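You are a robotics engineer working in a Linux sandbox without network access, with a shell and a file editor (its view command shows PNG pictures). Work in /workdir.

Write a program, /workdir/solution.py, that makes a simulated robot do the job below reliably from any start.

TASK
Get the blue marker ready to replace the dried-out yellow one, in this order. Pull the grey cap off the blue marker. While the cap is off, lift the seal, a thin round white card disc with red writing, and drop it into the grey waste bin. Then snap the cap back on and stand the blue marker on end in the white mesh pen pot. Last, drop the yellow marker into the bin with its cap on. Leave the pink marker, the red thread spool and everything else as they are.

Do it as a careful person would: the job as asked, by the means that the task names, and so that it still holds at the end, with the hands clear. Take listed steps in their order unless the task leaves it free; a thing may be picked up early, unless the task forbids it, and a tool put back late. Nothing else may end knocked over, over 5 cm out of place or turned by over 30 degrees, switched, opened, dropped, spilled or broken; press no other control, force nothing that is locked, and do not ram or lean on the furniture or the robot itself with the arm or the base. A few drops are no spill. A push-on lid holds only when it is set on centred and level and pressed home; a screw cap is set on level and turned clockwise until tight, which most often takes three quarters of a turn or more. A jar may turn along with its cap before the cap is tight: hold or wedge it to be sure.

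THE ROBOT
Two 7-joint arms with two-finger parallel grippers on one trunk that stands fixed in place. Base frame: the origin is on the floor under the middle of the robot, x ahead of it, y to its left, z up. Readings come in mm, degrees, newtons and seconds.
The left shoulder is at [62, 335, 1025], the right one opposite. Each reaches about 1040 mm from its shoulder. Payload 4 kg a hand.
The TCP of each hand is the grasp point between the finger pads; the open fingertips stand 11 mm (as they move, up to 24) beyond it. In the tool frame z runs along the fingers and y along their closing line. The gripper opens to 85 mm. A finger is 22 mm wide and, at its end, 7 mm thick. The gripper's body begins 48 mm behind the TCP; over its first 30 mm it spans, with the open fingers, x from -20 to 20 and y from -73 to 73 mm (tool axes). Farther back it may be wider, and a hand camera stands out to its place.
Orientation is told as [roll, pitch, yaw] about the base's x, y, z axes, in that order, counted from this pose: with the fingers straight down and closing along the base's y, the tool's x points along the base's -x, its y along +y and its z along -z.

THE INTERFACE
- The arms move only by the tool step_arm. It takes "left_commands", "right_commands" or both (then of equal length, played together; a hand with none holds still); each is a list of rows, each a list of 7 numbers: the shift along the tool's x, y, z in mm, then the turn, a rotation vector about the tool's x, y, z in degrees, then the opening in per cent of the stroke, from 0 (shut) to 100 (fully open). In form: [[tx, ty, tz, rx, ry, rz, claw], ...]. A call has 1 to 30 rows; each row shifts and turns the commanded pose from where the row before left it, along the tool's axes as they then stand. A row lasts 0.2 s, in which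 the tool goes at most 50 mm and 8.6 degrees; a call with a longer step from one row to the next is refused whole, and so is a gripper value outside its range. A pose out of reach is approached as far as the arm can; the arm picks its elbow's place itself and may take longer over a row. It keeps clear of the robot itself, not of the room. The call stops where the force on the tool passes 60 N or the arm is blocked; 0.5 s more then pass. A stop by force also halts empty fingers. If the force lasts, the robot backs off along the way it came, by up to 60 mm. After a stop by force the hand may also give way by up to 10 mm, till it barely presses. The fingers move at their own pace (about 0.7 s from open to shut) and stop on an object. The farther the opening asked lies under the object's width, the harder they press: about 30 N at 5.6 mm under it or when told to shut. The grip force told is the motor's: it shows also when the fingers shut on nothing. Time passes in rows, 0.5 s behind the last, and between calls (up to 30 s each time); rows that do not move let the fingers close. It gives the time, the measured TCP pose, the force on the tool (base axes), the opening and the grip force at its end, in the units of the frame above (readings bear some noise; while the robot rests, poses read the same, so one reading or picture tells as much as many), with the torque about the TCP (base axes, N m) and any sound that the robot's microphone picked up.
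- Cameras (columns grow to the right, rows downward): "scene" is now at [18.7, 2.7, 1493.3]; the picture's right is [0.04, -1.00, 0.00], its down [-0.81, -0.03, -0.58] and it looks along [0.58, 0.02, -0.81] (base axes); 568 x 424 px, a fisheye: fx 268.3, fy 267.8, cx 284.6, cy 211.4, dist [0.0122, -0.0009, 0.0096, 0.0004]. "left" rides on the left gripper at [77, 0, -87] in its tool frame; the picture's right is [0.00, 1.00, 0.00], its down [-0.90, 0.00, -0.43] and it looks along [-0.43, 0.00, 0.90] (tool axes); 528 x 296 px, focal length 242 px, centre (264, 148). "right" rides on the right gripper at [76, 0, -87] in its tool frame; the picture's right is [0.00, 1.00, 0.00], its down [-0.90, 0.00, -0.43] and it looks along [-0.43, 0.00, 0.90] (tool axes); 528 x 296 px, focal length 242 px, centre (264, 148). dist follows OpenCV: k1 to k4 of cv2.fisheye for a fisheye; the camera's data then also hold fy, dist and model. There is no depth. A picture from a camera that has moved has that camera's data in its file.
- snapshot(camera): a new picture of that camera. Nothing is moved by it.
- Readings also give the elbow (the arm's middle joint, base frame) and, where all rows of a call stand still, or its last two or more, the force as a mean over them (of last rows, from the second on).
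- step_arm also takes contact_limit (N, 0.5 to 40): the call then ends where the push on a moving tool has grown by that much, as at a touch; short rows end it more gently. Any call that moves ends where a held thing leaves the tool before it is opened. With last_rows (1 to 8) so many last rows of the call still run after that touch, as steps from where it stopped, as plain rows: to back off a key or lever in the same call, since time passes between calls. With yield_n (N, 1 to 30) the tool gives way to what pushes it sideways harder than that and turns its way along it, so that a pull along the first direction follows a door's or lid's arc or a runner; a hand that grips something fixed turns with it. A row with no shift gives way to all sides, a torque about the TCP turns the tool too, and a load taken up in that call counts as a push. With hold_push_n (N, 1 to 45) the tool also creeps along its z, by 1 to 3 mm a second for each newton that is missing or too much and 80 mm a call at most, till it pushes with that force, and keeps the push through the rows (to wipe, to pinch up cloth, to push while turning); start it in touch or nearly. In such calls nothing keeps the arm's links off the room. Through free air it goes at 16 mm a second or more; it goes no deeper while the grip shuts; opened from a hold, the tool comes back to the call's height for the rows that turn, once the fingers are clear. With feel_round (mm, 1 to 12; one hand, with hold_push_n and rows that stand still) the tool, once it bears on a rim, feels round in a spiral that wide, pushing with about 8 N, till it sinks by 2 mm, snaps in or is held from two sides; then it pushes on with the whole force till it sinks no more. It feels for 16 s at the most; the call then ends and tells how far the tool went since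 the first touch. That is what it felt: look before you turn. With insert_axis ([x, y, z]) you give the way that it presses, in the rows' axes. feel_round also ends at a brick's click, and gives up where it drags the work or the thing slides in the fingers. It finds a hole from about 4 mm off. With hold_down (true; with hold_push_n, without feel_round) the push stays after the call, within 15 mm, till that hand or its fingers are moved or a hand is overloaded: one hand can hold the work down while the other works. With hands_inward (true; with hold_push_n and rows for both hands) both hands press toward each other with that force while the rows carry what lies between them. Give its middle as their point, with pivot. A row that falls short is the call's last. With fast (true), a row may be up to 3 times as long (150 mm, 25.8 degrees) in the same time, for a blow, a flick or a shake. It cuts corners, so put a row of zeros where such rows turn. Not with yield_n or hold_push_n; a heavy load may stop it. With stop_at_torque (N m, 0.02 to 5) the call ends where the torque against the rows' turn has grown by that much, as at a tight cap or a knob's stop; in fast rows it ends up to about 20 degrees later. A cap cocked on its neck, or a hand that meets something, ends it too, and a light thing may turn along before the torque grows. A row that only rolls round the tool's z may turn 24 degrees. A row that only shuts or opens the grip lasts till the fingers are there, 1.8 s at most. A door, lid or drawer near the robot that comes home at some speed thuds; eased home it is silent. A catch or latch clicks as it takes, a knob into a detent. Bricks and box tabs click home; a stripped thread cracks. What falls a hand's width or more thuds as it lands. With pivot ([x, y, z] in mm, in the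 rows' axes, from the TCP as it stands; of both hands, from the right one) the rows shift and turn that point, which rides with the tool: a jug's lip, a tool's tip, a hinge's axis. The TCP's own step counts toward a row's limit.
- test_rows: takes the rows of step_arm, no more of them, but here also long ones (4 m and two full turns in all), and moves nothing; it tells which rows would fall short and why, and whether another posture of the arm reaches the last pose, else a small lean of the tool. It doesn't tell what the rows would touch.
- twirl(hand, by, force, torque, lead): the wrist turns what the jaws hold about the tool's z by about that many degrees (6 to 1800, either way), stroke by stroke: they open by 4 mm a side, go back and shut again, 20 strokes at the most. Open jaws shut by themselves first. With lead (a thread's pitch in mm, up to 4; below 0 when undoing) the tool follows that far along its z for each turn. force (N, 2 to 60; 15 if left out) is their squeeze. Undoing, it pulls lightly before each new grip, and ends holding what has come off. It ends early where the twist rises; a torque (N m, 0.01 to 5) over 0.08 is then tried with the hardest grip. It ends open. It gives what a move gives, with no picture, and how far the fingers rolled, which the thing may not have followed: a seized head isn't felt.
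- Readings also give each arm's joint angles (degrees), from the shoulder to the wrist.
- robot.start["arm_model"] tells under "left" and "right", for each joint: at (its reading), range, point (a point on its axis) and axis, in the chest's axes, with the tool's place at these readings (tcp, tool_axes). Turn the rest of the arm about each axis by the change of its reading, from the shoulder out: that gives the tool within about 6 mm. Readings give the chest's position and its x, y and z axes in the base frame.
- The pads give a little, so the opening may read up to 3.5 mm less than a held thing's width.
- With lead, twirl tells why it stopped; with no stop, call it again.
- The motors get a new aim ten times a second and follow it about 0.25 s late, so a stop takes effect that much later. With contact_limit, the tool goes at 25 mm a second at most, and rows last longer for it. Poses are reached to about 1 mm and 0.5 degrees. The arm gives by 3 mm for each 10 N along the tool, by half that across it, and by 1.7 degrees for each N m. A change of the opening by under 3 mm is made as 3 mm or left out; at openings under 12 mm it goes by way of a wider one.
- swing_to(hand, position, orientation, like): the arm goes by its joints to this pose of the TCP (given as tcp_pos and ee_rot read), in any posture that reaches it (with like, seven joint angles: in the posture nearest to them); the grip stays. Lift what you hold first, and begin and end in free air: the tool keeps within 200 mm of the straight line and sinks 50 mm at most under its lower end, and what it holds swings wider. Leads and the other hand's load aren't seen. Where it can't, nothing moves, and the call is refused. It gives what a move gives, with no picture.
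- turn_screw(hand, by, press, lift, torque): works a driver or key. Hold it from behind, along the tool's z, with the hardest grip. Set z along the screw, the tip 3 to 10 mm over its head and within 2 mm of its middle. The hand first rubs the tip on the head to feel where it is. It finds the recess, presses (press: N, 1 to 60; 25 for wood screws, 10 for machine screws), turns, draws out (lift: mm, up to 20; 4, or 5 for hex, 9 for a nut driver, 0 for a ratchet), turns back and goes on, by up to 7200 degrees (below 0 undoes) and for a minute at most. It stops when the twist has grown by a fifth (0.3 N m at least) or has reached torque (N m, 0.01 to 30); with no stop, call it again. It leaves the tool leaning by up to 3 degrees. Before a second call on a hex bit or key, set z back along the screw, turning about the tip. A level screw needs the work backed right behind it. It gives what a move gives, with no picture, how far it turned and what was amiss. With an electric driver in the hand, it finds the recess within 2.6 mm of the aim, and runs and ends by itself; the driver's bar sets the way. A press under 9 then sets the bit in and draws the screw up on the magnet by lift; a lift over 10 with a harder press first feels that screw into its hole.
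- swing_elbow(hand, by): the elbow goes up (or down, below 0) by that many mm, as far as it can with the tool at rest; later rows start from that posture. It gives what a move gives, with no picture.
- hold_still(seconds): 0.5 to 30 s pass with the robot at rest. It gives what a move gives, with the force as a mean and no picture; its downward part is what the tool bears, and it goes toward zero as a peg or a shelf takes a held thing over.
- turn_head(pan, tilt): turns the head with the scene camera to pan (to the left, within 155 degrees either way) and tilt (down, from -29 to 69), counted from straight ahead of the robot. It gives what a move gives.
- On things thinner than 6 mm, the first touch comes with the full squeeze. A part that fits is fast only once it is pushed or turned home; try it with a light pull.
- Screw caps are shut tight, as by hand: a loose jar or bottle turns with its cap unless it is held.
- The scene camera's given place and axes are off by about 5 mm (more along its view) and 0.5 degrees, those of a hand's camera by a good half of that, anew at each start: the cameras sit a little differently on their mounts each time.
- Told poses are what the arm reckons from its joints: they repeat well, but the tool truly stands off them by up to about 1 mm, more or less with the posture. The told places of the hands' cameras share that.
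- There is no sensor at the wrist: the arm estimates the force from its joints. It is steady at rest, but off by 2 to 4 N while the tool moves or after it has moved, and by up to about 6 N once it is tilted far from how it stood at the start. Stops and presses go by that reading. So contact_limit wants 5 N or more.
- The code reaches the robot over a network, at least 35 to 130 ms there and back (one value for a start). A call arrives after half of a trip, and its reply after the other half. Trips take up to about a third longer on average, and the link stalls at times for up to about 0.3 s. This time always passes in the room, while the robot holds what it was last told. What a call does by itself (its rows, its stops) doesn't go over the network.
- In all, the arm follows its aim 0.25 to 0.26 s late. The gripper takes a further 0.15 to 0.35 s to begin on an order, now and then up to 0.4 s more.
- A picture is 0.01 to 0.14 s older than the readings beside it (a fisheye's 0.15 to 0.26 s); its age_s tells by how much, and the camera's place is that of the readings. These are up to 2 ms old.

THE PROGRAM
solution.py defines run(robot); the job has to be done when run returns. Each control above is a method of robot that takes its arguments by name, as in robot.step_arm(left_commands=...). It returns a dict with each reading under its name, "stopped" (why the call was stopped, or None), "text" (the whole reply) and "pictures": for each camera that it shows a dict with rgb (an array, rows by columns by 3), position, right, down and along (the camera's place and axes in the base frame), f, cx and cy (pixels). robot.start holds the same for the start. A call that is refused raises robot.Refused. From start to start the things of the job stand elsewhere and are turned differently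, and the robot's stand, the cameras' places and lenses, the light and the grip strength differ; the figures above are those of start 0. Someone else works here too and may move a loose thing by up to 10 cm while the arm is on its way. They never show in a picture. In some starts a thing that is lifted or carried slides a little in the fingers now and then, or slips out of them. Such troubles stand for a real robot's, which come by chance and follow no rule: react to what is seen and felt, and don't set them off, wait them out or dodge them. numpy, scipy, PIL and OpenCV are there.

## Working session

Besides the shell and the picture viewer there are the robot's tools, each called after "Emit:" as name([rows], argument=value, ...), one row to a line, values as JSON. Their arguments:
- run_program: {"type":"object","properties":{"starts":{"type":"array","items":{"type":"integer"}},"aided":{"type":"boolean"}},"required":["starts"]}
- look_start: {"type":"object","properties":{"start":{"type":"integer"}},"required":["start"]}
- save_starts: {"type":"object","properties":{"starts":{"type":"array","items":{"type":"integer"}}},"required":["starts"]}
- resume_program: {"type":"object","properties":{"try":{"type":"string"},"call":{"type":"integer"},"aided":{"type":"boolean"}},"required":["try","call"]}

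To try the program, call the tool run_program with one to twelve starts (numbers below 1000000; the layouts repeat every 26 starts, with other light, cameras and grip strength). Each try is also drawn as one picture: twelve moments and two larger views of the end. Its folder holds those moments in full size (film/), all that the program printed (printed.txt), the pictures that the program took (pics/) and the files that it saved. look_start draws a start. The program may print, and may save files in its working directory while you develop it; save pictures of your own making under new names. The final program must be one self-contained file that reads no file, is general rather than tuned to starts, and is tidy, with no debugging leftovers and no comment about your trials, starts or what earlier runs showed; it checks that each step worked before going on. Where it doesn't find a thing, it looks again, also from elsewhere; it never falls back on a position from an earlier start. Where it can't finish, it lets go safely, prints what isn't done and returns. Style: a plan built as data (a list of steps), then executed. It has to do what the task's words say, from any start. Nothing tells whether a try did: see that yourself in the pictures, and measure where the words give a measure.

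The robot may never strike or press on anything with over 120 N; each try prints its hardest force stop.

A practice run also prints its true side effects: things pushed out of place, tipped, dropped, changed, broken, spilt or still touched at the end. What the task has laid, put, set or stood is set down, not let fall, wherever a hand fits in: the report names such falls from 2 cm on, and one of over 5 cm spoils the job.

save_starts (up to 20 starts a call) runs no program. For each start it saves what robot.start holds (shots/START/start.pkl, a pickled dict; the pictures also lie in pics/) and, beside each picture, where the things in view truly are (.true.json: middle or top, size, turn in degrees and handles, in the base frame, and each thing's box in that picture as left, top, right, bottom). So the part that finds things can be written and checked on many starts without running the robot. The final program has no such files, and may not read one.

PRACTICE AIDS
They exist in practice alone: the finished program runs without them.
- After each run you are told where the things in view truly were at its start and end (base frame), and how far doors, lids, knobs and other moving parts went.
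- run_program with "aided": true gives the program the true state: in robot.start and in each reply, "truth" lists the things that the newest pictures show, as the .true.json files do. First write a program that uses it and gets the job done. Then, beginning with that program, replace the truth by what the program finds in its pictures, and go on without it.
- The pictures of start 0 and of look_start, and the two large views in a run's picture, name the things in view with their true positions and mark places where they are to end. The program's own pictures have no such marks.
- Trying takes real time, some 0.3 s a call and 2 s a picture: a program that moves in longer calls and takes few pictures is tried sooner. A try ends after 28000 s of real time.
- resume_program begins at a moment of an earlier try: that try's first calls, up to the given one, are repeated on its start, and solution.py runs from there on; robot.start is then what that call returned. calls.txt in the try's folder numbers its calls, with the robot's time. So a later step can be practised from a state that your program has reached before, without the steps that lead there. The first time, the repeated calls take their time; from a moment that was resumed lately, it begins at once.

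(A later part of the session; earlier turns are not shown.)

Emit:
run_program(starts=[146,147,148,149,150,151,152,153], aided=true)

```text
start 146: the program ran to its end; ended at 306 s after 274 calls; force stops 0; side effects: none; picture: runs/025_start146/film.png
truly, at the start (base frame, mm): marker middle [600.0, -202.0, 768.0], turned -90.0 degrees; round greeting topper middle [600.0, -60.0, 803.0], turned -90.0 degrees; pen pot top [670.0, -436.0, 764.0], turned 163.0 degrees; marker middle [580.0, 38.0, 768.0], turned -90.0 degrees; waste bin middle [560.0, 250.0, 895.0], turned -90.0 degrees
truly, at the end (base frame, mm): marker middle [562.0, -250.0, 768.0], turned -108.0 degrees; round greeting topper middle [600.0, -61.0, 803.0], turned -90.0 degrees; pen pot top [670.0, -436.0, 764.0], turned 163.0 degrees; marker middle [520.0, 53.0, 768.0], turned -102.0 degrees; waste bin middle [560.0, 250.0, 895.0], turned -90.0 degrees; marker cap middle [529.0, -351.0, 768.0], turned -108.0 degrees; pen pot middle [670.0, -436.0, 809.0], turned 163.0 degrees
truly, parts that move: gift box lip turns from 0 (shut) to 36 (open) degrees: -0 at the start, -0 to -0 on the way, -0 at the end; tapered flap turns from 90 (shut) to -2 (open) degrees: -2 at the start, -2 to -2 on the way, -2 at the end; gift box side turns from 0 (shut) to 10 (open) degrees: 0 at the start, 0 to 0 on the way, 0 at the end; square flap turns from 90 (shut) to 6 (open) degrees: 6 at the start, 6 to 6 on the way, 6 at the end; rhinestone pack end turns from -30 (shut) to 30 (open) degrees: 16.5 at the start, 16.5 to 16.5 on the way, 16.5 at the end; gift box lip turns from 0 (shut) to 36 (open) degrees: -0 at the start, -0 to -0 on the way, -0 at the end; gift box lip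 turns from 0 (shut) to 36 (open) degrees: -0 at the start, -0 to -0 on the way, -0 at the end
FAULT ['drop', 'yellow', 13]
PRE blue [ 561.  -251.1  768. ] -108
PRE yellow [519.2  51.8 768. ] -102
Could not drop the seal into the bin: the seal is not where it was.
Could not drop the seal into the bin: the seal is not where it was.
Could not drop the seal into the bin: the seal is not where it was.
Could not drop the seal into the bin: the seal is not where it was.
Could not drop the seal into the bin: the seal is not where it was.
Not done: drop the seal into the bin; snap the cap back on; stand the blue marker in the pen pot; drop the yellow marker into the bin.

start 147: the program ran to its end; ended at 236 s after 232 calls; force stops 0; side effects: none; picture: runs/025_start147/film.png
truly, at the start (base frame, mm): marker middle [650.0, -202.0, 768.0], turned -90.0 degrees; round greeting topper middle [650.0, -60.0, 803.0], turned -90.0 degrees; pen pot top [592.0, -458.0, 764.0], turned -112.0 degrees; marker middle [630.0, 38.0, 768.0], turned -90.0 degrees; waste bin middle [581.0, 261.0, 895.0], turned 95.0 degrees
truly, at the end (base frame, mm): marker middle [595.0, -460.0, 829.0], turned 97.0 degrees; round greeting topper middle [549.0, 265.0, 764.0], turned -119.0 degrees; bin top [581.0, 261.0, 764.0], turned 95.0 degrees; pen pot top [592.0, -458.0, 764.0], turned -112.0 degrees; marker middle [586.0, 254.0, 772.0], turned -99.0 degrees; marker cap middle [595.0, -460.0, 886.0], turned 97.0 degrees; waste bin middle [581.0, 261.0, 895.0], turned 95.0 degrees; pen pot middle [592.0, -458.0, 809.0], turned -112.0 degrees
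truly, parts that move: gift box lip turns from 0 (shut) to 36 (open) degrees: -0 at the start, -0 to -0 on the way, -0 at the end; tapered flap turns from 90 (shut) to -2 (open) degrees: -2 at the start, -2 to -2 on the way, -2 at the end; gift box side turns from 0 (shut) to 10 (open) degrees: 0 at the start, 0 to 0 on the way, 0 at the end; rhinestone pack end turns from -30 (shut) to 30 (open) degrees: 16.5 at the start, 16.5 to 16.5 on the way, 16.5 at the end; gift box lip turns from 0 (shut) to 36 (open) degrees: -0 at the start, -0 to -0 on the way, -0 at the end; gift box lip turns from 0 (shut) to 36 (open) degrees: -0 at the start, -0 to -0 on the way, -0 at the end; card blank front turns from 0 (shut) to 150 (open) degrees: 30 at the start, 30 to 30 on the way, 30 at the end
FAULT ['drop', 'yellow', 15]
PRE blue [ 649.9 -261.9  768. ] -86
PRE yellow [578.4   2.1 768. ] -109
Could not drop the yellow marker into the bin: INJECTED: the held thing left the tool.
The job is done.

start 148: the program ran to its end; ended at 216 s after 198 calls; force stops 0; side effects: none; picture: runs/025_start148/film.png
truly, at the start (base frame, mm): marker middle [550.0, -152.0, 768.0], turned -90.0 degrees; round greeting topper middle [550.0, -10.0, 803.0], turned -90.0 degrees; pen pot top [500.0, -533.0, 764.0], turned -116.0 degrees; marker middle [530.0, 88.0, 768.0], turned -90.0 degrees; waste bin middle [521.0, 325.0, 895.0], turned -96.0 degrees
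truly, at the end (base frame, mm): marker middle [514.0, -651.0, 768.0], turned 14.0 degrees; round greeting topper middle [508.0, 321.0, 764.0], turned -110.0 degrees; bin top [521.0, 325.0, 764.0], turned -96.0 degrees; pen pot top [500.0, -533.0, 764.0], turned -116.0 degrees; marker middle [474.0, 327.0, 772.0], turned 177.0 degrees; waste bin middle [521.0, 325.0, 895.0], turned -96.0 degrees; pen pot middle [500.0, -533.0, 809.0], turned -116.0 degrees; marker cap middle [471.0, 269.0, 772.0], turned 177.0 degrees
truly, parts that move: gift box lip turns from 0 (shut) to 36 (open) degrees: -0 at the start, -0 to -0 on the way, -0 at the end; tapered flap turns from 90 (shut) to -2 (open) degrees: -2 at the start, -2 to -2 on the way, -2 at the end; gift box side turns from 0 (shut) to 10 (open) degrees: 0 at the start, 0 to 0 on the way, 0 at the end; square flap turns from 90 (shut) to 6 (open) degrees: 6 at the start, 6 to 6 on the way, 6 at the end; rhinestone pack end turns from -30 (shut) to 30 (open) degrees: 16.5 at the start, 16.5 to 16.5 on the way, 16.5 at the end; gift box lip turns from 0 (shut) to 36 (open) degrees: -0 at the start, -0 to -0 on the way, -0 at the end; gift box lip turns from 0 (shut) to 36 (open) degrees: -0 at the start, -0 to -0 on the way, -0 at the end
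FAULT ['drop', 'blue', 12]
PRE blue [ 621.9 -206.3  768. ] -101
pre failed the left hand finds no clear way
PRE yellow [625.1  90.5 768. ] -94
Could not stand the blue marker in the pen pot: INJECTED: the held thing left the tool.
The job is done.

start 149: the program crashed; ended at 26 s after 37 calls; force stops 0; side effects: blue marker is still touched; picture: runs/025_start149/film.png
truly, at the start (base frame, mm): marker middle [600.0, -152.0, 768.0], turned -90.0 degrees; round greeting topper middle [600.0, -10.0, 803.0], turned -90.0 degrees; pen pot top [590.0, -502.0, 764.0], turned -109.0 degrees; marker middle [580.0, 88.0, 768.0], turned -90.0 degrees; waste bin middle [560.0, 300.0, 895.0], turned -90.0 degrees
truly, at the end (base frame, mm): marker middle [600.0, -151.0, 1012.0], turned -26.0 degrees; round greeting topper middle [600.0, -10.0, 803.0], turned -90.0 degrees; pen pot top [590.0, -502.0, 764.0], turned -109.0 degrees; marker middle [580.0, 88.0, 768.0], turned -90.0 degrees; marker cap middle [599.0, -209.0, 1012.0], turned -36.0 degrees; thread spool middle [600.0, -10.0, 781.0], turned -90.0 degrees; marker cap middle [580.0, 31.0, 768.0], turned -90.0 degrees; gift box lip middle [795.0, -94.0, 783.0], turned to -0.0 degrees (shut 0.0, open 36.0); unfinished gift box middle [808.0, -117.0, 780.0], turned 44.0 degrees; tapered flap middle [852.0, -152.0, 815.0], turned to -2.0 degrees (shut 90.0, open -2.0); gift box lip middle [821.0, -69.0, 783.0], turned to -0.0 degrees (shut 0.0, open 36.0); bone folder middle [815.0, -267.0, 763.0], turned -139.0 degrees; pen pot middle [590.0, -502.0, 809.0], turned -109.0 degrees; glue bottle middle [740.0, 165.0, 816.0], turned -70.0 degrees; rhinestone pack end middle [773.0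, -410.0, 766.0], turned to 16.5 degrees (shut -30.0, open 30.0); pack of red rhinestones middle [825.0, -384.0, 771.0], turned -64.0 degrees
truly, parts that move: gift box lip turns from 0 (shut) to 36 (open) degrees: -0 at the start, -0 to -0 on the way, -0 at the end; tapered flap turns from 90 (shut) to -2 (open) degrees: -2 at the start, -2 to -2 on the way, -2 at the end; gift box side turns from 0 (shut) to 10 (open) degrees: 0 at the start, 0 to 0 on the way, 0 at the end; square flap turns from 90 (shut) to 6 (open) degrees: 6 at the start, 6 to 6 on the way, 6 at the end; rhinestone pack end turns from -30 (shut) to 30 (open) degrees: 16.5 at the start, 16.5 to 16.5 on the way, 16.5 at the end
FAULT ['drop', 'blue', 4]
PRE blue [ 605.2 -208.4  768. ] -108
Traceback (most recent call last):
  File "solution.py", line 867, in travel
    route = self.choose(hand, routes, lambda route: route, room)
  File "solution.py", line 853, in choose
    raise Trouble(f"the {hand.side} hand finds no clear way")
<run_path>.Trouble: the left hand finds no clear way

During handling of the above exception, another exception occurred:

Traceback (most recent call last):
  File "solution.py", line 1395, in run
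    try: _run(spy)
         ~~~~^^^^^
  File "solution.py", line 1414, in _run
    job.take(job.left, name, grip); del job.known[name]; job.set_down(job.left, grip.on(spot)); job.known[name] = spot
                                                         ~~~~~~~~~~~~^^^^^^^^^^^^^^^^^^^^^^^^^
  File "solution.py", line 894, in set_down
    self.travel(hand, pose.raised(40))
    ~~~~~~~~~~~^^^^^^^^^^^^^^^^^^^^^^^
  File "solution.py", line 871, in travel
    self.unwind(hand)
    ~~~~~~~~~~~^^^^^^
  File "solution.py", line 880, in unwind
    hand.swing_home()
    ~~~~~~~~~~~~~~~^^
  File "solution.py", line 664, in swing_home
    reply = self.robot.swing_to(hand=self.side, position=home.place.tolist(),
  File "solution.py", line 1360, in call
    try: r = _inject(s, name, k, tag)
             ~~~~~~~^^^^^^^^^^^^^^^^^
  File "solution.py", line 1345, in _inject
    return getattr(s.r, name)(**k)
           ~~~~~~~~~~~~~~~~~~^^^^^
Refused: it found no way there; nothing moved

start 150: the program ran to its end; ended at 285 s after 225 calls; force stops 0; side effects: none; picture: runs/025_start150/film.png
truly, at the start (base frame, mm): marker middle [600.0, -102.0, 768.0], turned -90.0 degrees; round greeting topper middle [600.0, 40.0, 803.0], turned -90.0 degrees; pen pot top [628.0, -320.0, 764.0], turned 121.0 degrees; marker middle [580.0, 138.0, 768.0], turned -90.0 degrees
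truly, at the end (base frame, mm): marker middle [630.0, -323.0, 829.0], turned 111.0 degrees; round greeting topper middle [554.0, 401.0, 764.0], turned -84.0 degrees; bin top [568.0, 402.0, 764.0], turned 86.0 degrees; marker middle [619.0, 415.0, 772.0], turned 17.0 degrees; marker cap middle [630.0, -323.0, 886.0], turned 112.0 degrees; waste bin middle [568.0, 402.0, 895.0], turned 86.0 degrees; pen pot middle [628.0, -320.0, 809.0], turned 121.0 degrees
truly, parts that move: gift box lip turns from 0 (shut) to 36 (open) degrees: -0 at the start, -0 to -0 on the way, -0 at the end; tapered flap turns from 90 (shut) to -2 (open) degrees: -2 at the start, -2 to -2 on the way, -2 at the end; square flap turns from 90 (shut) to 6 (open) degrees: 6 at the start, 6 to 6 on the way, 6 at the end; gift box side turns from 0 (shut) to 10 (open) degrees: 0 at the start, 0 to 0 on the way, 0 at the end; gift box lip turns from 0 (shut) to 36 (open) degrees: -0 at the start, -0 to -0 on the way, -0 at the end; rhinestone pack end turns from -30 (shut) to 30 (open) degrees: 16.5 at the start, 16.5 to 16.5 on the way, 16.5 at the end; card blank front turns from 0 (shut) to 150 (open) degrees: 30 at the start, 30 to 30 on the way, 30 at the end; gift box lip turns from 0 (shut) to 36 (open) degrees: -0 at the start, -0 to -0 on the way, -0 at the end
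FAULT ['drop', 'yellow', 4]
PRE blue [632.2 -48.7 768. ] -125
PRE yellow [662.9 169.4 768. ] 101
Could not drop the yellow marker into the bin: INJECTED: the held thing left the tool.
Could not drop the yellow marker into the bin: the yellow marker has been moved.
The job is done.

start 151: the program ran to its end; ended at 204 s after 182 calls; force stops 0; side effects: none; picture: runs/025_start151/film.png
truly, at the start (base frame, mm): marker middle [650.0, -152.0, 768.0], turned -90.0 degrees; round greeting topper middle [650.0, -10.0, 803.0], turned -90.0 degrees; pen pot top [543.0, -477.0, 764.0], turned 162.0 degrees; marker middle [630.0, 88.0, 768.0], turned -90.0 degrees
truly, at the end (base frame, mm): marker middle [585.0, -563.0, 768.0], turned 180.0 degrees; round greeting topper middle [578.0, 302.0, 764.0], turned -94.0 degrees; bin top [610.0, 300.0, 764.0], turned -90.0 degrees; pen pot top [543.0, -477.0, 764.0], turned 162.0 degrees; marker middle [615.0, 297.0, 772.0], turned -89.0 degrees; waste bin middle [610.0, 300.0, 895.0], turned -90.0 degrees; pen pot middle [543.0, -477.0, 809.0], turned 162.0 degrees
truly, parts that move: gift box lip turns from 0 (shut) to 36 (open) degrees: -0 at the start, -0 to -0 on the way, -0 at the end; tapered flap turns from 90 (shut) to -2 (open) degrees: -2 at the start, -2 to -2 on the way, -2 at the end; gift box side turns from 0 (shut) to 10 (open) degrees: 0 at the start, 0 to 0 on the way, 0 at the end; square flap turns from 90 (shut) to 6 (open) degrees: 6 at the start, 6 to 6 on the way, 6 at the end; rhinestone pack end turns from -30 (shut) to 30 (open) degrees: 16.5 at the start, 16.5 to 16.5 on the way, 16.5 at the end; gift box lip turns from 0 (shut) to 36 (open) degrees: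 -0 at the start, -0 to -0 on the way, -0 at the end; card blank front turns from 0 (shut) to 150 (open) degrees: 30 at the start, 30 to 30 on the way, 30 at the end
FAULT ['drop', 'blue', 11]
PRE blue [ 567.  -121.4  768. ] -98
PRE yellow [691.9  91.6 768. ] -70
Could not stand the blue marker in the pen pot: INJECTED: the held thing left the tool.
The job is done.

start 152: the program ran to its end; ended at 83 s after 125 calls; force stops 0; side effects: none; picture: runs/025_start152/film.png
truly, at the start (base frame, mm): marker middle [650.0, -152.0, 768.0], turned -90.0 degrees; round greeting topper middle [650.0, -10.0, 803.0], turned -90.0 degrees; pen pot top [539.0, -407.0, 764.0], turned 145.0 degrees; marker middle [630.0, 88.0, 768.0], turned -90.0 degrees
truly, at the end (base frame, mm): marker middle [585.0, -154.0, 768.0], turned 10.0 degrees; round greeting topper middle [650.0, -11.0, 803.0], turned -90.0 degrees; bin top [575.0, 297.0, 764.0], turned -90.0 degrees; pen pot top [539.0, -407.0, 764.0], turned 145.0 degrees; marker middle [590.0, 115.0, 768.0], turned -77.0 degrees; waste bin middle [575.0, 297.0, 895.0], turned -90.0 degrees; pen pot middle [539.0, -407.0, 809.0], turned 145.0 degrees
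truly, parts that move: gift box lip turns from 0 (shut) to 36 (open) degrees: -0 at the start, -0 to -0 on the way, -0 at the end; tapered flap turns from 90 (shut) to -2 (open) degrees: -2 at the start, -2 to -2 on the way, -2 at the end; gift box side turns from 0 (shut) to 10 (open) degrees: 0 at the start, 0 to 0 on the way, 0 at the end; square flap turns from 90 (shut) to 6 (open) degrees: 6 at the start, 6 to 6 on the way, 6 at the end; rhinestone pack end turns from -30 (shut) to 30 (open) degrees: 16.5 at the start, 16.5 to 16.5 on the way, 16.5 at the end
FAULT ['drop', 'yellow', 11]
PRE blue [ 583.9 -152.7  768. ] 10
PRE yellow [589.6 115.3 768. ] -77
Could not pull the cap off the blue marker: the left hand finds no clear way.
Could not pull the cap off the blue marker: the left hand finds no clear way.
Could not pull the cap off the blue marker: the left hand finds no clear way.
Could not pull the cap off the blue marker: the left hand finds no clear way.
Could not pull the cap off the blue marker: the left hand finds no clear way.
Not done: pull the cap off the blue marker; drop the seal into the bin; snap the cap back on; stand the blue marker in the pen pot; drop the yellow marker into the bin.

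start 153: the program ran to its end; ended at 199 s after 264 calls; force stops 0; side effects: none; picture: runs/025_start153/film.png
truly, at the start (base frame, mm): marker middle [600.0, -152.0, 768.0], turned -90.0 degrees; round greeting topper middle [600.0, -10.0, 803.0], turned -90.0 degrees; pen pot top [621.0, -393.0, 764.0], turned -179.0 degrees; marker middle [580.0, 88.0, 768.0], turned -90.0 degrees
truly, at the end (base frame, mm): marker middle [625.0, -395.0, 829.0], turned 104.0 degrees; round greeting topper middle [537.0, 331.0, 764.0], turned -111.0 degrees; bin top [567.0, 333.0, 764.0], turned 92.0 degrees; pen pot top [621.0, -393.0, 764.0], turned -179.0 degrees; marker middle [809.0, 46.0, 769.0], turned -4.0 degrees; marker cap middle [625.0, -395.0, 886.0], turned 104.0 degrees; waste bin middle [567.0, 333.0, 895.0], turned 92.0 degrees; pen pot middle [621.0, -393.0, 809.0], turned -179.0 degrees
truly, parts that move: gift box lip turns from 0 (shut) to 36 (open) degrees: -0 at the start, -0 to -0 on the way, -0 at the end; tapered flap turns from 90 (shut) to -2 (open) degrees: -2 at the start, -2 to -2 on the way, -2 at the end; gift box side turns from 0 (shut) to 10 (open) degrees: 0 at the start, 0 to 0 on the way, 0 at the end; square flap turns from 90 (shut) to 6 (open) degrees: 6 at the start, 6 to 6 on the way, 6 at the end; rhinestone pack end turns from -30 (shut) to 30 (open) degrees: 16.5 at the start, 16.5 to 16.5 on the way, 16.5 at the end; gift box lip turns from 0 (shut) to 36 (open) degrees: -0 at the start, -0 to -0 on the way, -0 at the end; gift box lip turns from 0 (shut) to 36 (open) degrees: -0 at the start, -0 to -0 on the way, -0 at the end
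FAULT ['drop', 'yellow', 7]
PRE blue [ 666.9 -169.4  768. ] -80
PRE yellow [520.6  68.5 768. ] -85
Could not drop the yellow marker into the bin: INJECTED: the held thing left the tool.
Could not drop the yellow marker into the bin: the left hand finds no clear way.
Could not drop the yellow marker into the bin: the left hand finds no clear way.
Could not drop the yellow marker into the bin: the left hand finds no clear way.
Could not drop the yellow marker into the bin: the left hand finds no clear way.
Not done: drop the yellow marker into the bin.
```

```bash
cd /workdir; ls; ls dev; wc -l dev/p_*.py; cat dev/mk.sh; cat dev/t1.py; cat dev/sm.sh
```

```text
dev
pics
runs
shots
solution.py
start0
tab.py
bak
bak2
base0.py
base1.py
cam.py
e1.py
e2.py
e3.py
e4.py
f_pre.py
f_seal.py
f_shift.py
kin.py
lg.py
mk.sh
mont.py
p_dev.py
p_head.py
p_job.py
p_motion.py
p_vision.py
s1.py
sm.sh
t1.py
t2.py
t20.py
t21.py
t22.py
t23.py
t3.py
t30.py
t31.py
t32.py
t33.py
t34.py
t35.py
t36.py
t4.py
t5.py
t6.py
t7.py
t8.py
v1.py
x1.py
x2.py
x3.py
   76 dev/p_dev.py
  141 dev/p_head.py
  616 dev/p_job.py
  175 dev/p_motion.py
  388 dev/p_vision.py
 1396 total
#!/bin/bash
cd /workdir/dev
cat p_head.py p_vision.py p_motion.py p_job.py > ../solution.py
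for f in "$@"; do cat $f >> ../solution.py; done
python -c "import ast;ast.parse(open('../solution.py').read())" && wc -l ../solution.py
exec(open('/workdir/dev/p_head.py').read()+open('/workdir/dev/p_vision.py').read()+open('/workdir/dev/p_motion.py').read()+open('/workdir/dev/p_job.py').read())
from lg import sheet,get
import time,glob,pickle
np.set_printoptions(precision=1,suppress=True,linewidth=190)
def L(run): return pickle.load(open(f'/workdir/runs/{run}/log.pkl','rb'))
def N(run,n): return [l for l in L(run) if l['n']==n][0]
def VV(l): return View(l['pic'],l['mount'])
def truth(l,name,near=None):
    c=[np.array(x.get('centre',x.get('top')),float) for x in l['truth'] if x['name']==name]
    if not c: return None
    return c[0] if near is None else min(c,key=lambda p:np.linalg.norm(p-near))
def RUNS(*pre): return [d.split('/')[-2] for p in pre for d in sorted(glob.glob(f'/workdir/runs/{p}_*/log.pkl'))]
#!/bin/bash
# summary of the runs with this prefix
cd /workdir/runs
for d in $(ls -d $1_* | sort -t t -k3 -n); do echo "== $d"; grep -h "^##\|REFUSED\|left the tool\|work_spot\|press_cap_on False\|out of reach" $d/log.txt | cut -c1-${2:-200} | head -${3:-8}; done
```

```bash
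cd /workdir/dev; cat p_head.py p_vision.py
```

```text
"""Ready the blue marker, bin the seal and the yellow marker.

The left hand holds the blue barrel on the table while the right hand pulls
the cap off and keeps it. The left hand pinches the seal by its faces and
drops it into the bin, then holds the barrel again for the cap. The right hand
stands the marker in the pot, and the left hand bins the yellow marker.

Lengths are in mm, angles in degrees, places in the robot's base frame.
"""
import itertools
from collections import Counter
from dataclasses import dataclass
from functools import partial

import cv2
import numpy as np
from scipy.ndimage import map_coordinates
from scipy.spatial.transform import Rotation

# The workplace and its things.
NAMES = {"blue": "blue marker", "yellow": "yellow marker", "cap": "cap", "seal": "seal",
         "pot": "pen pot", "bin": "bin"}
TABLE = 760.0
ROD_RADIUS, BARREL_LENGTH, CAP_LENGTH, NIB_LENGTH = 8.0, 104.0, 36.0, 26.0
SEAL_RADIUS, SPOOL_RADIUS, SPOOL_HEIGHT = 25.0, 14.0, 43.0
POT_RADIUS, POT_HEIGHT = 40.0, 98.0
BIN_RADIUS, BIN_FOOT_RADIUS, BIN_HEIGHT = 120.0, 92.0, 270.0
FLOOR_THICKNESS = 4.0
AXIS_HEIGHT, SPOOL_TOP = TABLE + ROD_RADIUS, TABLE + SPOOL_HEIGHT
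POT_RIM, BIN_RIM = TABLE + POT_HEIGHT, TABLE + BIN_HEIGHT

# The hand, in its tool frame.
STROKE = 85.0
TIP_REACH, PAD_HALF_WIDTH, PAD_CORNER = 23.5, 11.0, 5.0
MOUNT_AT = np.array([76.3, 0.0, -86.2])
MOUNT_AXES = np.array([[0, 1, 0], [-0.9027, 0, -0.4303], [-0.4303, 0, 0.9027]]).T
OPEN_PAD_Y, OPEN_PAD_TIP = 42.6, 12.0

# How the hands work.
GRIP_HEIGHT = TABLE + 25.5
LOW_FLIGHT, HIGH_FLIGHT = POT_RIM + 40, BIN_RIM + 100
AJAR, AJAR_FOR_SEAL = 38.0, 27.0
PULL = 50.0
PINCH_DIP, PINCH_BITE, PINCH_LIFT = 16.0, 8.5, 9.0
OVERHANG, DRAG = 18.0, 80.0
REACH_CENTRE, REACH_HALF = np.array([580.0, -50, TABLE]), (260, 640)
WORK_CENTRE, WORK_HALF = np.array([570.0, -170, AXIS_HEIGHT]), (150, 160)

# What the pictures must show.
PURITY = {"blue": 0.5, "yellow": 0.6}
GOOD_FIT, CLOSE_FIT = 0.22, 0.3

UP = np.array([0.0, 0.0, 1.0])
FINGERS_DOWN = np.diag([-1.0, 1.0, -1.0])


class Trouble(Exception):
    """A step did not work out."""


# ---------------------------------------------------------------- geometry

def unit(v):
    return v / np.linalg.norm(v, axis=-1, keepdims=True)


def towards(heading):
    """The level unit vector of a heading (or of each in an array)."""
    a = np.radians(heading)
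    return np.stack([np.cos(a), np.sin(a), np.zeros_like(a)], -1)


def heading_of(v):
    return float(np.degrees(np.arctan2(v[1], v[0])))


def wrap(angle):
    return (angle + 180) % 360 - 180


def at_height(place, z):
    return np.array([place[0], place[1], z], float)


def level_distance(a, b):
    return float(np.hypot(a[0] - b[0], a[1] - b[1]))


def turn_about(axis, angle):
    return Rotation.from_rotvec(np.asarray(axis) * angle, degrees=True).as_matrix()


def tool_axes(heading, dip, roll=0.0):
    """Fingers pointing along a heading, dipped below level; the camera is on top at roll 0."""
    cos, sin = np.cos(np.radians(dip)), np.sin(np.radians(dip))
    z = cos * towards(heading) - sin * UP
    x = sin * towards(heading) + cos * UP
    return np.column_stack([x, np.cross(z, x), z]) @ turn_about(UP, roll)


def climb(score, start, steps, rounds=6, reach=2):
    """Maximise a vectorised score on a grid that gets finer each round."""
    best, steps = np.array(start, float), np.array(steps, float)
    for span in [reach] + [1] * (rounds - 1):
        grid = np.array(list(itertools.product(range(-span, span + 1), repeat=len(best))))
        for _ in range(1 if span > 1 else 4):
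            values = score(best + grid * steps)
            move = grid[np.argmax(values)]
            best = best + move * steps
            if not move.any():
                break
        steps = steps / 2
    return best, float(values.max())


@dataclass(frozen=True)
class Rod:
    """A marker lying on the table: where its coloured barrel ends, and which way the cap points."""
    shoulder: np.ndarray
    heading: float

    @property
    def axis(self):
        return towards(self.heading)

    def at(self, along):
        return self.shoulder + np.multiply.outer(along, self.axis)

    @property
    def middle(self):
        return self.at(-BARREL_LENGTH / 2)

    @property
    def reversed(self):
        return Rod(self.at(-BARREL_LENGTH), wrap(self.heading + 180))

    def offset_from(self, other):
        ends = np.array([0, -BARREL_LENGTH])
        return float(np.linalg.norm(self.at(ends) - other.at(ends), axis=1).max())


# ------------------------------------------------------------------ vision

def pick(image, uv):
    """Grey values of an image at any array of pixel places."""
    flat = uv.reshape(-1, 2)
    values = map_coordinates(image, [flat[:, 1], flat[:, 0]], order=1, mode="nearest")
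    return values.reshape(uv.shape[:-1])


class View:
    """A picture, white-balanced, with its camera's place corrected by a mount offset."""

    def __init__(self, picture, offset=(0, 0, 0, 0)):
        self.picture = picture
        told = np.column_stack([picture["right"], picture["down"], picture["along"]])
        self.origin = picture["position"] + told @ np.array(offset[:3])
        self.axes = told @ turn_about(UP, offset[3])
        self.tool_axes = told @ MOUNT_AXES.T
        self.tcp = picture["position"] - self.tool_axes @ MOUNT_AT
        rgb = picture["rgb"].astype(np.float32)
        top = rgb.max(2)
        pale = (top - rgb.min(2) < 0.25 * top) & (top >= np.median(top))
        white = np.median(rgb[pale], 0) if pale.any() else np.ones(3)
        self.rgb = (rgb * (160 / np.maximum(white, 1))).astype(np.float32)
        self.grey = self.rgb.mean(2)

    def project(self, points):
        p = self.picture
        x, y, z = np.moveaxis((points - self.origin) @ self.axes, -1, 0)
        if p.get("model") == "fisheye":
            radius = np.hypot(x, y) + 1e-9
            angle = np.arctan2(radius, z)
            scale = angle * np.polyval([*p["dist"][::-1], 1], angle ** 2) / radius
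        else:
            scale = 1 / np.maximum(z, 1e-3)
        return np.stack([p["cx"] - 0.5 + p["f"] * x * scale,
                         p["cy"] - 0.5 + p.get("fy", p["f"]) * y * scale], -1)

    def shows(self, uv):
        rows, columns = self.grey.shape
        return ((uv >= 1) & (uv <= [columns - 2, rows - 2])).all(-1)

    def read(self, image, points):
        """Values of an image at points in the room; NaN outside the picture."""
        uv = self.project(points)
        return np.where(self.shows(uv), pick(image, uv), np.nan)

    def pixel_size(self, place):
        return np.linalg.norm(place - self.origin) / self.picture["f"]

    def plan_view(self, image, centre, half, cell):
        """The image as a map of the level plane through centre: values, places, validity."""
        half = np.broadcast_to(half, 2)
        xs, ys = (c + cell * np.arange(-int(h / cell), int(h / cell) + 1) for c, h in zip(centre, half))
        places = np.stack(np.broadcast_arrays(xs[:, None], ys[None], centre[2]), -1)
        uv = self.project(places).astype(np.float32)
        values = cv2.remap(image, uv, None, cv2.INTER_LINEAR, borderMode=cv2.BORDER_REPLICATE)
        return values, places, self.shows(uv)

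    def tint(self, colour):
        """How much of a colour each pixel holds; zero on greys, lit or shaded."""
        r, g, b = np.moveaxis(self.rgb, -1, 0)
        return {"blue": np.minimum(b - r, 1.6 * (b - g)),
                "yellow": np.minimum(r, 1.2 * g) - b,
                "red": r - np.maximum(g, b)}[colour]

    def purity(self, colour):
        return self.tint(colour) / (self.rgb.max(2) + 12)

    def colourfulness(self):
        return np.ptp(self.rgb, axis=2) / (self.rgb.max(2) + 30)


def mount_offset(picture):
    """How a hand camera really sits (shift and roll), from the outline of the open finger pads."""
    side, tip, corner = PAD_HALF_WIDTH, OPEN_PAD_TIP, PAD_CORNER
    edge = [(-side, 0, z, -1, 0, 0, 0, 0, 1) for z in np.linspace(-19, tip - corner - 1, 14)]
    for cos, sin, _ in towards(np.array([20.0, 45, 70])):
        edge.append((corner * (1 - cos) - side, 0, tip - corner * (1 - sin), -cos, 0, sin, sin, 0, cos))
    edge += [(x, 0, tip, 0, 0, 1, 1, 0, 0) for x in np.linspace(corner + 1 - side, side - corner - 1, 8)]
    edge += [(side - 1.5, y, tip - 1.5, 0.6, 0, 0.8, 0, 1, 0) for y in np.linspace(0.8, 6, 8)]
    edge = np.reshape(edge, (-1, 3, 3)) + [[0, OPEN_PAD_Y, 0], [0, 0, 0], [0, 0, 0]]
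    point, outward, tangent = np.moveaxis(np.vstack([edge, edge * [1, -1, 1]]), 1, 0)
    point = (point - MOUNT_AT) @ MOUNT_AXES

    def pixel(q):
        return picture["f"] * q[..., :2] / q[..., 2:] + [picture["cx"] - 0.5, picture["cy"] - 0.5]

    normal = unit(pixel(point + 0.1 * tangent @ MOUNT_AXES) - pixel(point))[:, ::-1] * [1, -1]
    normal *= np.sign(((pixel(point + 0.1 * outward @ MOUNT_AXES) - pixel(point)) * normal).sum(1))[:, None]
    grey = cv2.GaussianBlur(picture["rgb"].astype(np.float32).mean(2), (0, 0), 0.7)

    def score(offsets):
        q = point - offsets[:, None, :3]
        if offsets.shape[1] > 3:
            q[..., :2] += np.radians(offsets[:, None, 3:]) * q[..., 1::-1] * [1, -1]
        inner, outer, beyond = (pick(grey, pixel(q) + k * normal) for k in (-1, 1, 3))
        return np.clip((outer - inner) / (np.maximum(outer, beyond) + 25), -0.1, 1).mean(1)

    rough, _ = climb(score, [0, 0, 0], [0.8, 0.8, 1.5], rounds=2, reach=10)
    offset, quality = climb(score, [*rough, 0], [0.4, 0.4, 0.8, 0.3], rounds=5)
    return offset, quality


def bars(view, image, least, centre, half, bridge):
    """Patches just over the table where an image passes a value, gaps bridged: middle, size, heading, mean."""
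    centre = at_height(centre, AXIS_HEIGHT)
    cell = float(np.clip(view.pixel_size(centre), 1, 2))
    values, places, valid = view.plan_view(image, centre, half, cell)
    mask = (valid & (values > least)).astype(np.uint8)
    mask = cv2.morphologyEx(mask, cv2.MORPH_CLOSE, np.ones((int(bridge / cell) | 1,) * 2, np.uint8))
    _, labels, stats, _ = cv2.connectedComponentsWithStats(mask)
    for label in 1 + np.flatnonzero(stats[1:, cv2.CC_STAT_AREA] * cell ** 2 > 250):
        patch = labels == label
        middle, sides, angle = cv2.minAreaRect(places[patch][:, :2].astype(np.float32))
        heading = angle + (0 if sides[0] > sides[1] else 90)
        yield at_height(middle, AXIS_HEIGHT), max(sides), min(sides), heading, values[patch].mean()


def rod_guesses(view, colour, centre, half):
    """Patches of a colour that could be a marker's barrel, the likeliest first."""
    least = PURITY[colour] - 0.12 * (view.pixel_size(centre) > 1.5)
    found = [(abs(length - BARREL_LENGTH) / 60 + abs(width - 16) / 30 - purity,
              Rod(middle + towards(heading) * BARREL_LENGTH / 2, heading))
             for middle, length, width, heading, purity in bars(view, view.purity(colour), least, centre, half, 10)
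             if 35 < length < 135 and width < 32]
    return [rod for _, rod in sorted(found, key=lambda pair: pair[0])]


class Outline:
    """Scores how sharply a colour ends along the outline of a supposed barrel."""
    STATIONS = np.linspace(-BARREL_LENGTH + 3, -2, 34)

    def __init__(self, view, colour, near):
        self.view, self.step = view, max(view.pixel_size(near), 0.6)
        tint, inside = cv2.GaussianBlur(view.tint(colour), (0, 0), 0.6), view.purity(colour) > PURITY[colour]
        self.tint = tint / (np.percentile(tint[inside], 70) + 10 if inside.any() else 100)

    def edge(self, points, outward):
        inner, outer = (self.view.read(self.tint, points + k * self.step * outward) for k in (-1, 1))
        return np.nan_to_num(inner - outer)

    def flanks(self, shoulders, axes, swell):
        """For each supposed barrel, the edges on its two sides, station by station."""
        line = shoulders[:, None] + axes[:, None] * self.STATIONS[:, None]
        side = unit(np.cross(axes[:, None], line - self.view.origin))
        radius = ROD_RADIUS + np.reshape(swell, (-1, 1, 1))
        return sum(self.edge(line + k * radius * side, k * side) for k in (-1, 1)) / 2


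def fit_rod(view, colour, guess, slack=6.0):
    """Fit a lying barrel's flanks and shoulder to the picture. Gives the rod and the fit's quality."""
    outline = Outline(view, colour, guess.middle)

    def flanks(shift, swing, swell=0.0):
        axes = towards(guess.heading + swing)
        middles = guess.middle + shift[:, None] * towards(guess.heading + 90)
        return outline.flanks(middles + axes * BARREL_LENGTH / 2, axes, swell)

    rough, _ = climb(lambda tries: flanks(*tries.T).mean(1), [0, 0], [slack / 8] * 2, rounds=2, reach=8)
    best, _ = climb(lambda tries: flanks(*tries.T).mean(1), [*rough, 0], [0.3] * 3, rounds=4)
    straightness = np.sort(flanks(*best[:, None])[0])[-10:].mean()
    heading = guess.heading + best[1]
    middle = guess.middle + best[0] * towards(guess.heading + 90)
    rod = Rod(middle + towards(heading) * BARREL_LENGTH / 2, wrap(heading))
    side = unit(np.cross(rod.axis, rod.shoulder - view.origin))
    facing = np.cross(side, rod.axis)
    facing *= np.sign(facing @ (view.origin - rod.shoulder))
    arc = ROD_RADIUS * towards(np.linspace(-50, 50, 9))[:, :2] @ np.array([facing, side])
    (along,), sharpness = climb(lambda tries: outline.edge(rod.at(tries[:, 0])[:, None] + arc, rod.axis).mean(1),
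                                [0], [slack / 12], rounds=4, reach=24)
    beyond = np.nan_to_num(view.read(outline.tint, rod.at(along + np.array([6, 9, 12]))[:, None] + arc))
    return Rod(rod.at(along), rod.heading), min(straightness, sharpness - max(beyond.mean(), 0))


def droop_in_hand(view, colour, pivot, axis):
    """By how much a marker has swung about the pads, from how its barrel tapers in the picture.

    The pivot and the axis, as gripped, are in tool axes. Gives the angle and the fit's quality.
    """
    centre = view.tcp + view.tool_axes @ pivot
    outline = Outline(view, colour, centre)

    def flanks(tries):
        axes = Rotation.from_rotvec(tries[:, :1] * [0, 1, 0], degrees=True).apply(axis) @ view.tool_axes.T
        shoulders = centre - axes * CAP_LENGTH / 2 + tries[:, 1:2] * view.tool_axes[:, 1]
        return outline.flanks(shoulders, axes, tries[:, 2]).mean(1)

    (droop, _, _), quality = climb(flanks, [0, 0, 0], [4, 0.15, 0.15], rounds=4, reach=7)
    return droop, quality


def cap_evidence(view, colour, rod):
    """How much speaks for the cap being at this end: grey beyond the barrel, the label, the felt tip."""
    def strip(image, along, across):
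        return view.read(image, rod.at(along)[:, None] + np.outer(across, towards(rod.heading + 90)) + 3 * UP)

    beyond, narrow = np.linspace(9, 32, 12), np.linspace(-4, 4, 7)
    cap, neck = strip(view.grey, beyond, narrow), strip(view.grey, beyond[:4], 0.7 * narrow)
    sides = [strip(view.grey, beyond, k * np.linspace(14, 28, 5)) for k in (-1, 1)]
    if np.isnan(cap).any() or any(np.isnan(side).all() for side in sides):
        return None
    darker = 1 - min(np.percentile(cap, 70), np.percentile(neck, 70)) / min(np.nanpercentile(s, 70) for s in sides)
    label = 1 - np.nan_to_num(strip(view.purity(colour), np.linspace(-45, -12, 12), narrow)).mean()
    return darker + label + 0.5 * nib_shows(view, colour, rod)


def nib_shows(view, colour, rod):
    """Whether the coloured felt tip is seen, as it is only with the cap off."""
    spots = rod.at(np.linspace(NIB_LENGTH - 6, NIB_LENGTH - 2, 5))[:, None]
    spots = spots + np.linspace(-1.5, 1.5, 5)[:, None] * towards(rod.heading + 90)
    return bool(np.nan_to_num(view.read(view.purity(colour), spots)).max() > 0.3)


def find_rod(colour, view, centre, half):
    """The marker of a colour near a place, seen whole, with its cap end told; or None."""
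    for guess in rod_guesses(view, colour, centre, half)[:3]:
        ends = [fit_rod(view, colour, end) for end in (guess, guess.reversed)]
        votes = [cap_evidence(view, colour, rod) for rod, _ in ends]
        length = level_distance(ends[0][0].shoulder, ends[1][0].shoulder)
        if None not in votes and abs(length - BARREL_LENGTH) < 5 + 2.5 * view.pixel_size(guess.middle):
            rod, quality = ends[int(np.argmax(votes))]
            if quality > GOOD_FIT:
                return rod
    return None


def find_cap(view, centre, half):
    """The loose cap: a mauve grey bar of its size with no barrel at either end. Its mouth is taken to face left."""
    rgb = cv2.GaussianBlur(view.rgb, (0, 0), 0.8)
    mauve = rgb @ np.float32([0.5, -1, 0.5]) / (rgb.mean(2) + 10)
    mauve *= (view.colourfulness() < 0.14) & (np.abs(view.grey - 85) < 45)
    for middle, length, width, heading, hue in bars(view, mauve, 0.024, centre, half, 3):
        heading = heading % 180 - 180
        cap = Rod(middle - towards(heading) * CAP_LENGTH / 2, heading)
        beyond = cap.at(np.array([-12, -9, -6, CAP_LENGTH + 6, CAP_LENGTH + 9, CAP_LENGTH + 12]))
        alone = (view.read(view.colourfulness(), beyond) < 0.25).all()
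        if alone and 0.035 < hue < 0.06 and abs(length - CAP_LENGTH - 1) < 7 and abs(width - 15) < 4.5:
            return cap
    return None


def ring_map(view, centre, half, cell, rings):
    """For each place near centre: how well edges run round it at these (radius, height) rings."""
    total = 1
    for radius, z in rings:
        margin = int(radius / cell) + 3
        blur = max(0.6, 0.5 * view.pixel_size(at_height(centre, z)) / cell)
        image, places, valid = view.plan_view(np.log(view.rgb + 20), at_height(centre, z),
                                              (np.floor(np.divide(half, cell)) + margin + 0.5) * cell, cell)
        image = cv2.GaussianBlur(image, (0, 0), blur)
        image = image + 1.5 * (image - image.mean(2, keepdims=True))
        dx, dy = (g * blur for g in np.gradient(image, axis=(0, 1)))
        weight = valid / ((dx * dx + dy * dy).sum(2) + 0.002)
        gx, gy = np.mgrid[-margin:margin + 1, -margin:margin + 1]
        band = np.exp(-0.5 * ((np.hypot(gx, gy) - radius / cell) / 0.6) ** 2)
        twice = 2 * np.arctan2(gy, gx)
        parts = (((dx * dx - dy * dy).sum(2), np.cos(twice)), (2 * (dx * dy).sum(2), np.sin(twice)))
        score = sum(cv2.filter2D((part * weight).astype(np.float32), -1, band * wave / band.sum())
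                    for part, wave in parts)
        seen = cv2.filter2D(valid.astype(np.float32), -1, band / band.sum())
        total = total * np.maximum(score / np.maximum(seen, 0.6), 0)[margin:-margin, margin:-margin]
    return total ** (1 / len(rings)), places[margin:-margin, margin:-margin]


def best_place(score, places):
    """The top of a score map, to a fraction of a cell, and its height."""
    i, j = np.unravel_index(np.argmax(score), score.shape)
    near = np.s_[max(i - 2, 0):i + 3, max(j - 2, 0):j + 3]
    weight = np.maximum(score[near] - score[i, j] + 0.25 * abs(score[i, j]) + 1e-9, 0)
    return np.tensordot(weight, places[near], 2) / weight.sum(), float(score[i, j])


def disc(centre, radius):
    """Points spread over a level disc."""
    grid = np.mgrid[-1:1:21j, -1:1:21j, 0:1].reshape(3, -1).T
    return centre + radius * grid[np.linalg.norm(grid, axis=1) <= 1]


def find_pot(view, centre, half):
    """The pen pot: a rim above a pale round floor."""
    rings = [(POT_RADIUS - 1, POT_RIM), (POT_RADIUS - 1, TABLE + FLOOR_THICKNESS)]
    place, quality = best_place(*ring_map(view, centre, half, 2, rings))
    floor = disc(place, POT_RADIUS - 5)
    pale = (view.read(view.grey, floor) > 80) & (view.read(view.colourfulness(), floor) < 0.2)
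    return place if quality > 0.33 and pale.mean() > 0.6 else None


def find_pot_rim(view, centre, half):
    place, quality = best_place(*ring_map(view, centre, half, 1, [(POT_RADIUS - 1, POT_RIM)]))
    return place if quality > 0.33 else None


def find_bin(view, centre, half):
    """The bin's mouth: a large ring round a plain grey inside."""
    place, quality = best_place(*ring_map(view, centre, half, 3, [(BIN_RADIUS - 2, BIN_RIM)]))
    shade = np.log(view.grey + 10)
    pattern = np.abs(cv2.GaussianBlur(shade, (0, 0), 1.2) - cv2.GaussianBlur(shade, (0, 0), 3))
    inside = np.nan_to_num(view.read(pattern, disc(place, BIN_RADIUS - 25)), nan=1)
    return place if quality > 0.28 and np.median(inside) < 0.05 * quality else None


def find_seal(view, centre, half):
    """The seal: a pale disc of its size on the spool, flat on the table, or propped up on a marker."""
    found = []
    for z in (SPOOL_TOP, TABLE, AXIS_HEIGHT):
        score, places = ring_map(view, centre, half, 1.5, [(SEAL_RADIUS, z)])
        for _ in range(3):
            place, quality = best_place(score, places)
            coarseness = view.pixel_size(place)
            least = 0.42 if on_spool(place) else max(0.35, 0.25 * coarseness - 0.13)
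            if quality > least and coarseness < 2.7 and looks_like_seal(view, place):
                found.append((quality + 0.08, place) if on_spool(place) else (quality, at_height(place, TABLE)))
            score[np.linalg.norm(places - place, axis=-1) < SEAL_RADIUS] = 0
    return max(found, key=lambda pair: pair[0])[1] if found else None


def on_spool(seal):
    return bool(seal[2] > TABLE + SPOOL_HEIGHT / 2)


def looks_like_seal(view, place):
    """On the spool it shows its writing or the thread; on the table its border is plain and paler than the wood."""
    face, paleness = disc(place, SEAL_RADIUS - 4), view.rgb.min(2)
    red = np.nan_to_num(view.read(view.purity("red"), face))
    if np.percentile(np.nan_to_num(view.read(paleness, face)), 35) < 70 or np.median(red) > 0.15:
        return False
    if on_spool(place):
        return red.max() > 0.1 or spool_shows(view, place)
    inner, outer = (view.read(paleness, place + (SEAL_RADIUS + by) * towards(np.arange(0, 360, 10))) for by in (-5, 6))
    roughness = np.median(np.abs(np.diff(inner))) / np.median(inner)
    return (inner > 1.07 * outer).mean() > 0.7 and roughness < 0.02 and np.percentile(inner, 80) > 125


def spool_shows(view, place, slack=0):
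    """Whether the red thread is seen from the side under this place of the seal, give or take some slack."""
    across = unit(np.cross(UP, place - view.origin))
    spots = place - np.linspace(22, 32, 5)[:, None, None] * UP + np.linspace(-9, 9, 7)[:, None] * across
    red = np.nan_to_num(view.read(view.purity("red"), np.array([spots + k * slack * across for k in (-1, 0, 1)])))
    return (red > 0.25).mean((1, 2)).max() > 0.8


def find_table_edge(view, near):
    """How far ahead the table's front edge runs beside a place: where its pale grey top begins."""
    cell, span = 0.5, 50
    pale = np.maximum(view.rgb.min(2) - np.ptp(view.rgb, axis=2), 0)
    values, places, valid = view.plan_view(pale, at_height(near - [110, 0, 0], TABLE), (160, 70), cell)
    profile = np.ma.median(np.ma.array(values, mask=~valid), axis=1).filled(np.nan)

    def rise(width):
        return np.nan_to_num(np.convolve(profile, np.repeat([1, -1], width) / width, "same"))[span:-span]

    rough = np.argmax(rise(span))
    if rise(span)[rough] < 45:
        return None
    close = np.abs(np.arange(len(profile) - 2 * span) - rough) < 8
    return places[span + np.argmax(rise(4) * close), 0, 0] - cell / 2


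def lies_in_bin(name, view, bin_place):
    """Whether the yellow marker's colour or the seal's sharp edge shows on the bin's smooth floor."""
    image = np.log(view.grey + 10) if name == "seal" else view.purity(name)
    values, places, valid = view.plan_view(image, at_height(bin_place, TABLE + 8), BIN_RADIUS, 2)
    radius = np.where(valid, np.linalg.norm(places[..., :2] - bin_place[:2], axis=-1), np.inf)
    if name != "seal":
        return (values[radius < BIN_RADIUS - 10] > PURITY[name] - 0.15).sum() > 80
    edges = cv2.morphologyEx(cv2.GaussianBlur(values, (0, 0), 0.8), cv2.MORPH_GRADIENT, np.ones((3, 3)))
    return (edges[radius < BIN_FOOT_RADIUS - 16] > 0.2).sum() > 40


def stands_in_pot(view, pot):
    """Whether, seen from the side, the blue barrel reaches from low in the pot up to its rim."""
    across = unit(np.cross(UP, pot - view.origin))
    heights = np.linspace(TABLE + 35, POT_RIM - 5, 12)
    spots = at_height(pot, 0) + heights[:, None, None] * UP + np.linspace(-38, 38, 39)[:, None] * across
    blue = np.nan_to_num(view.read(cv2.blur(view.purity("blue"), (3, 3)), spots))
    return (blue.max(1) - np.median(blue, 1) > 0.12).mean() > 0.5


def is_bare(view, spot, rod):
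    """Whether the table shows no colour round a spot for a marker, but for that marker itself."""
    along, across = np.arange(-BARREL_LENGTH - 20, CAP_LENGTH + PULL + 30, 5), np.arange(-45, 46, 5)
    points = (spot.at(along)[:, None] + across[:, None] * towards(spot.heading + 90)).reshape(-1, 3)
    own = np.linalg.norm(points[:, None] - rod.at(np.linspace(-BARREL_LENGTH, 0, 10)), axis=2).min(1) < 30
    colourful = view.read(view.colourfulness(), points[~own]) > 0.22
    return colourful.mean() < 0.01
```

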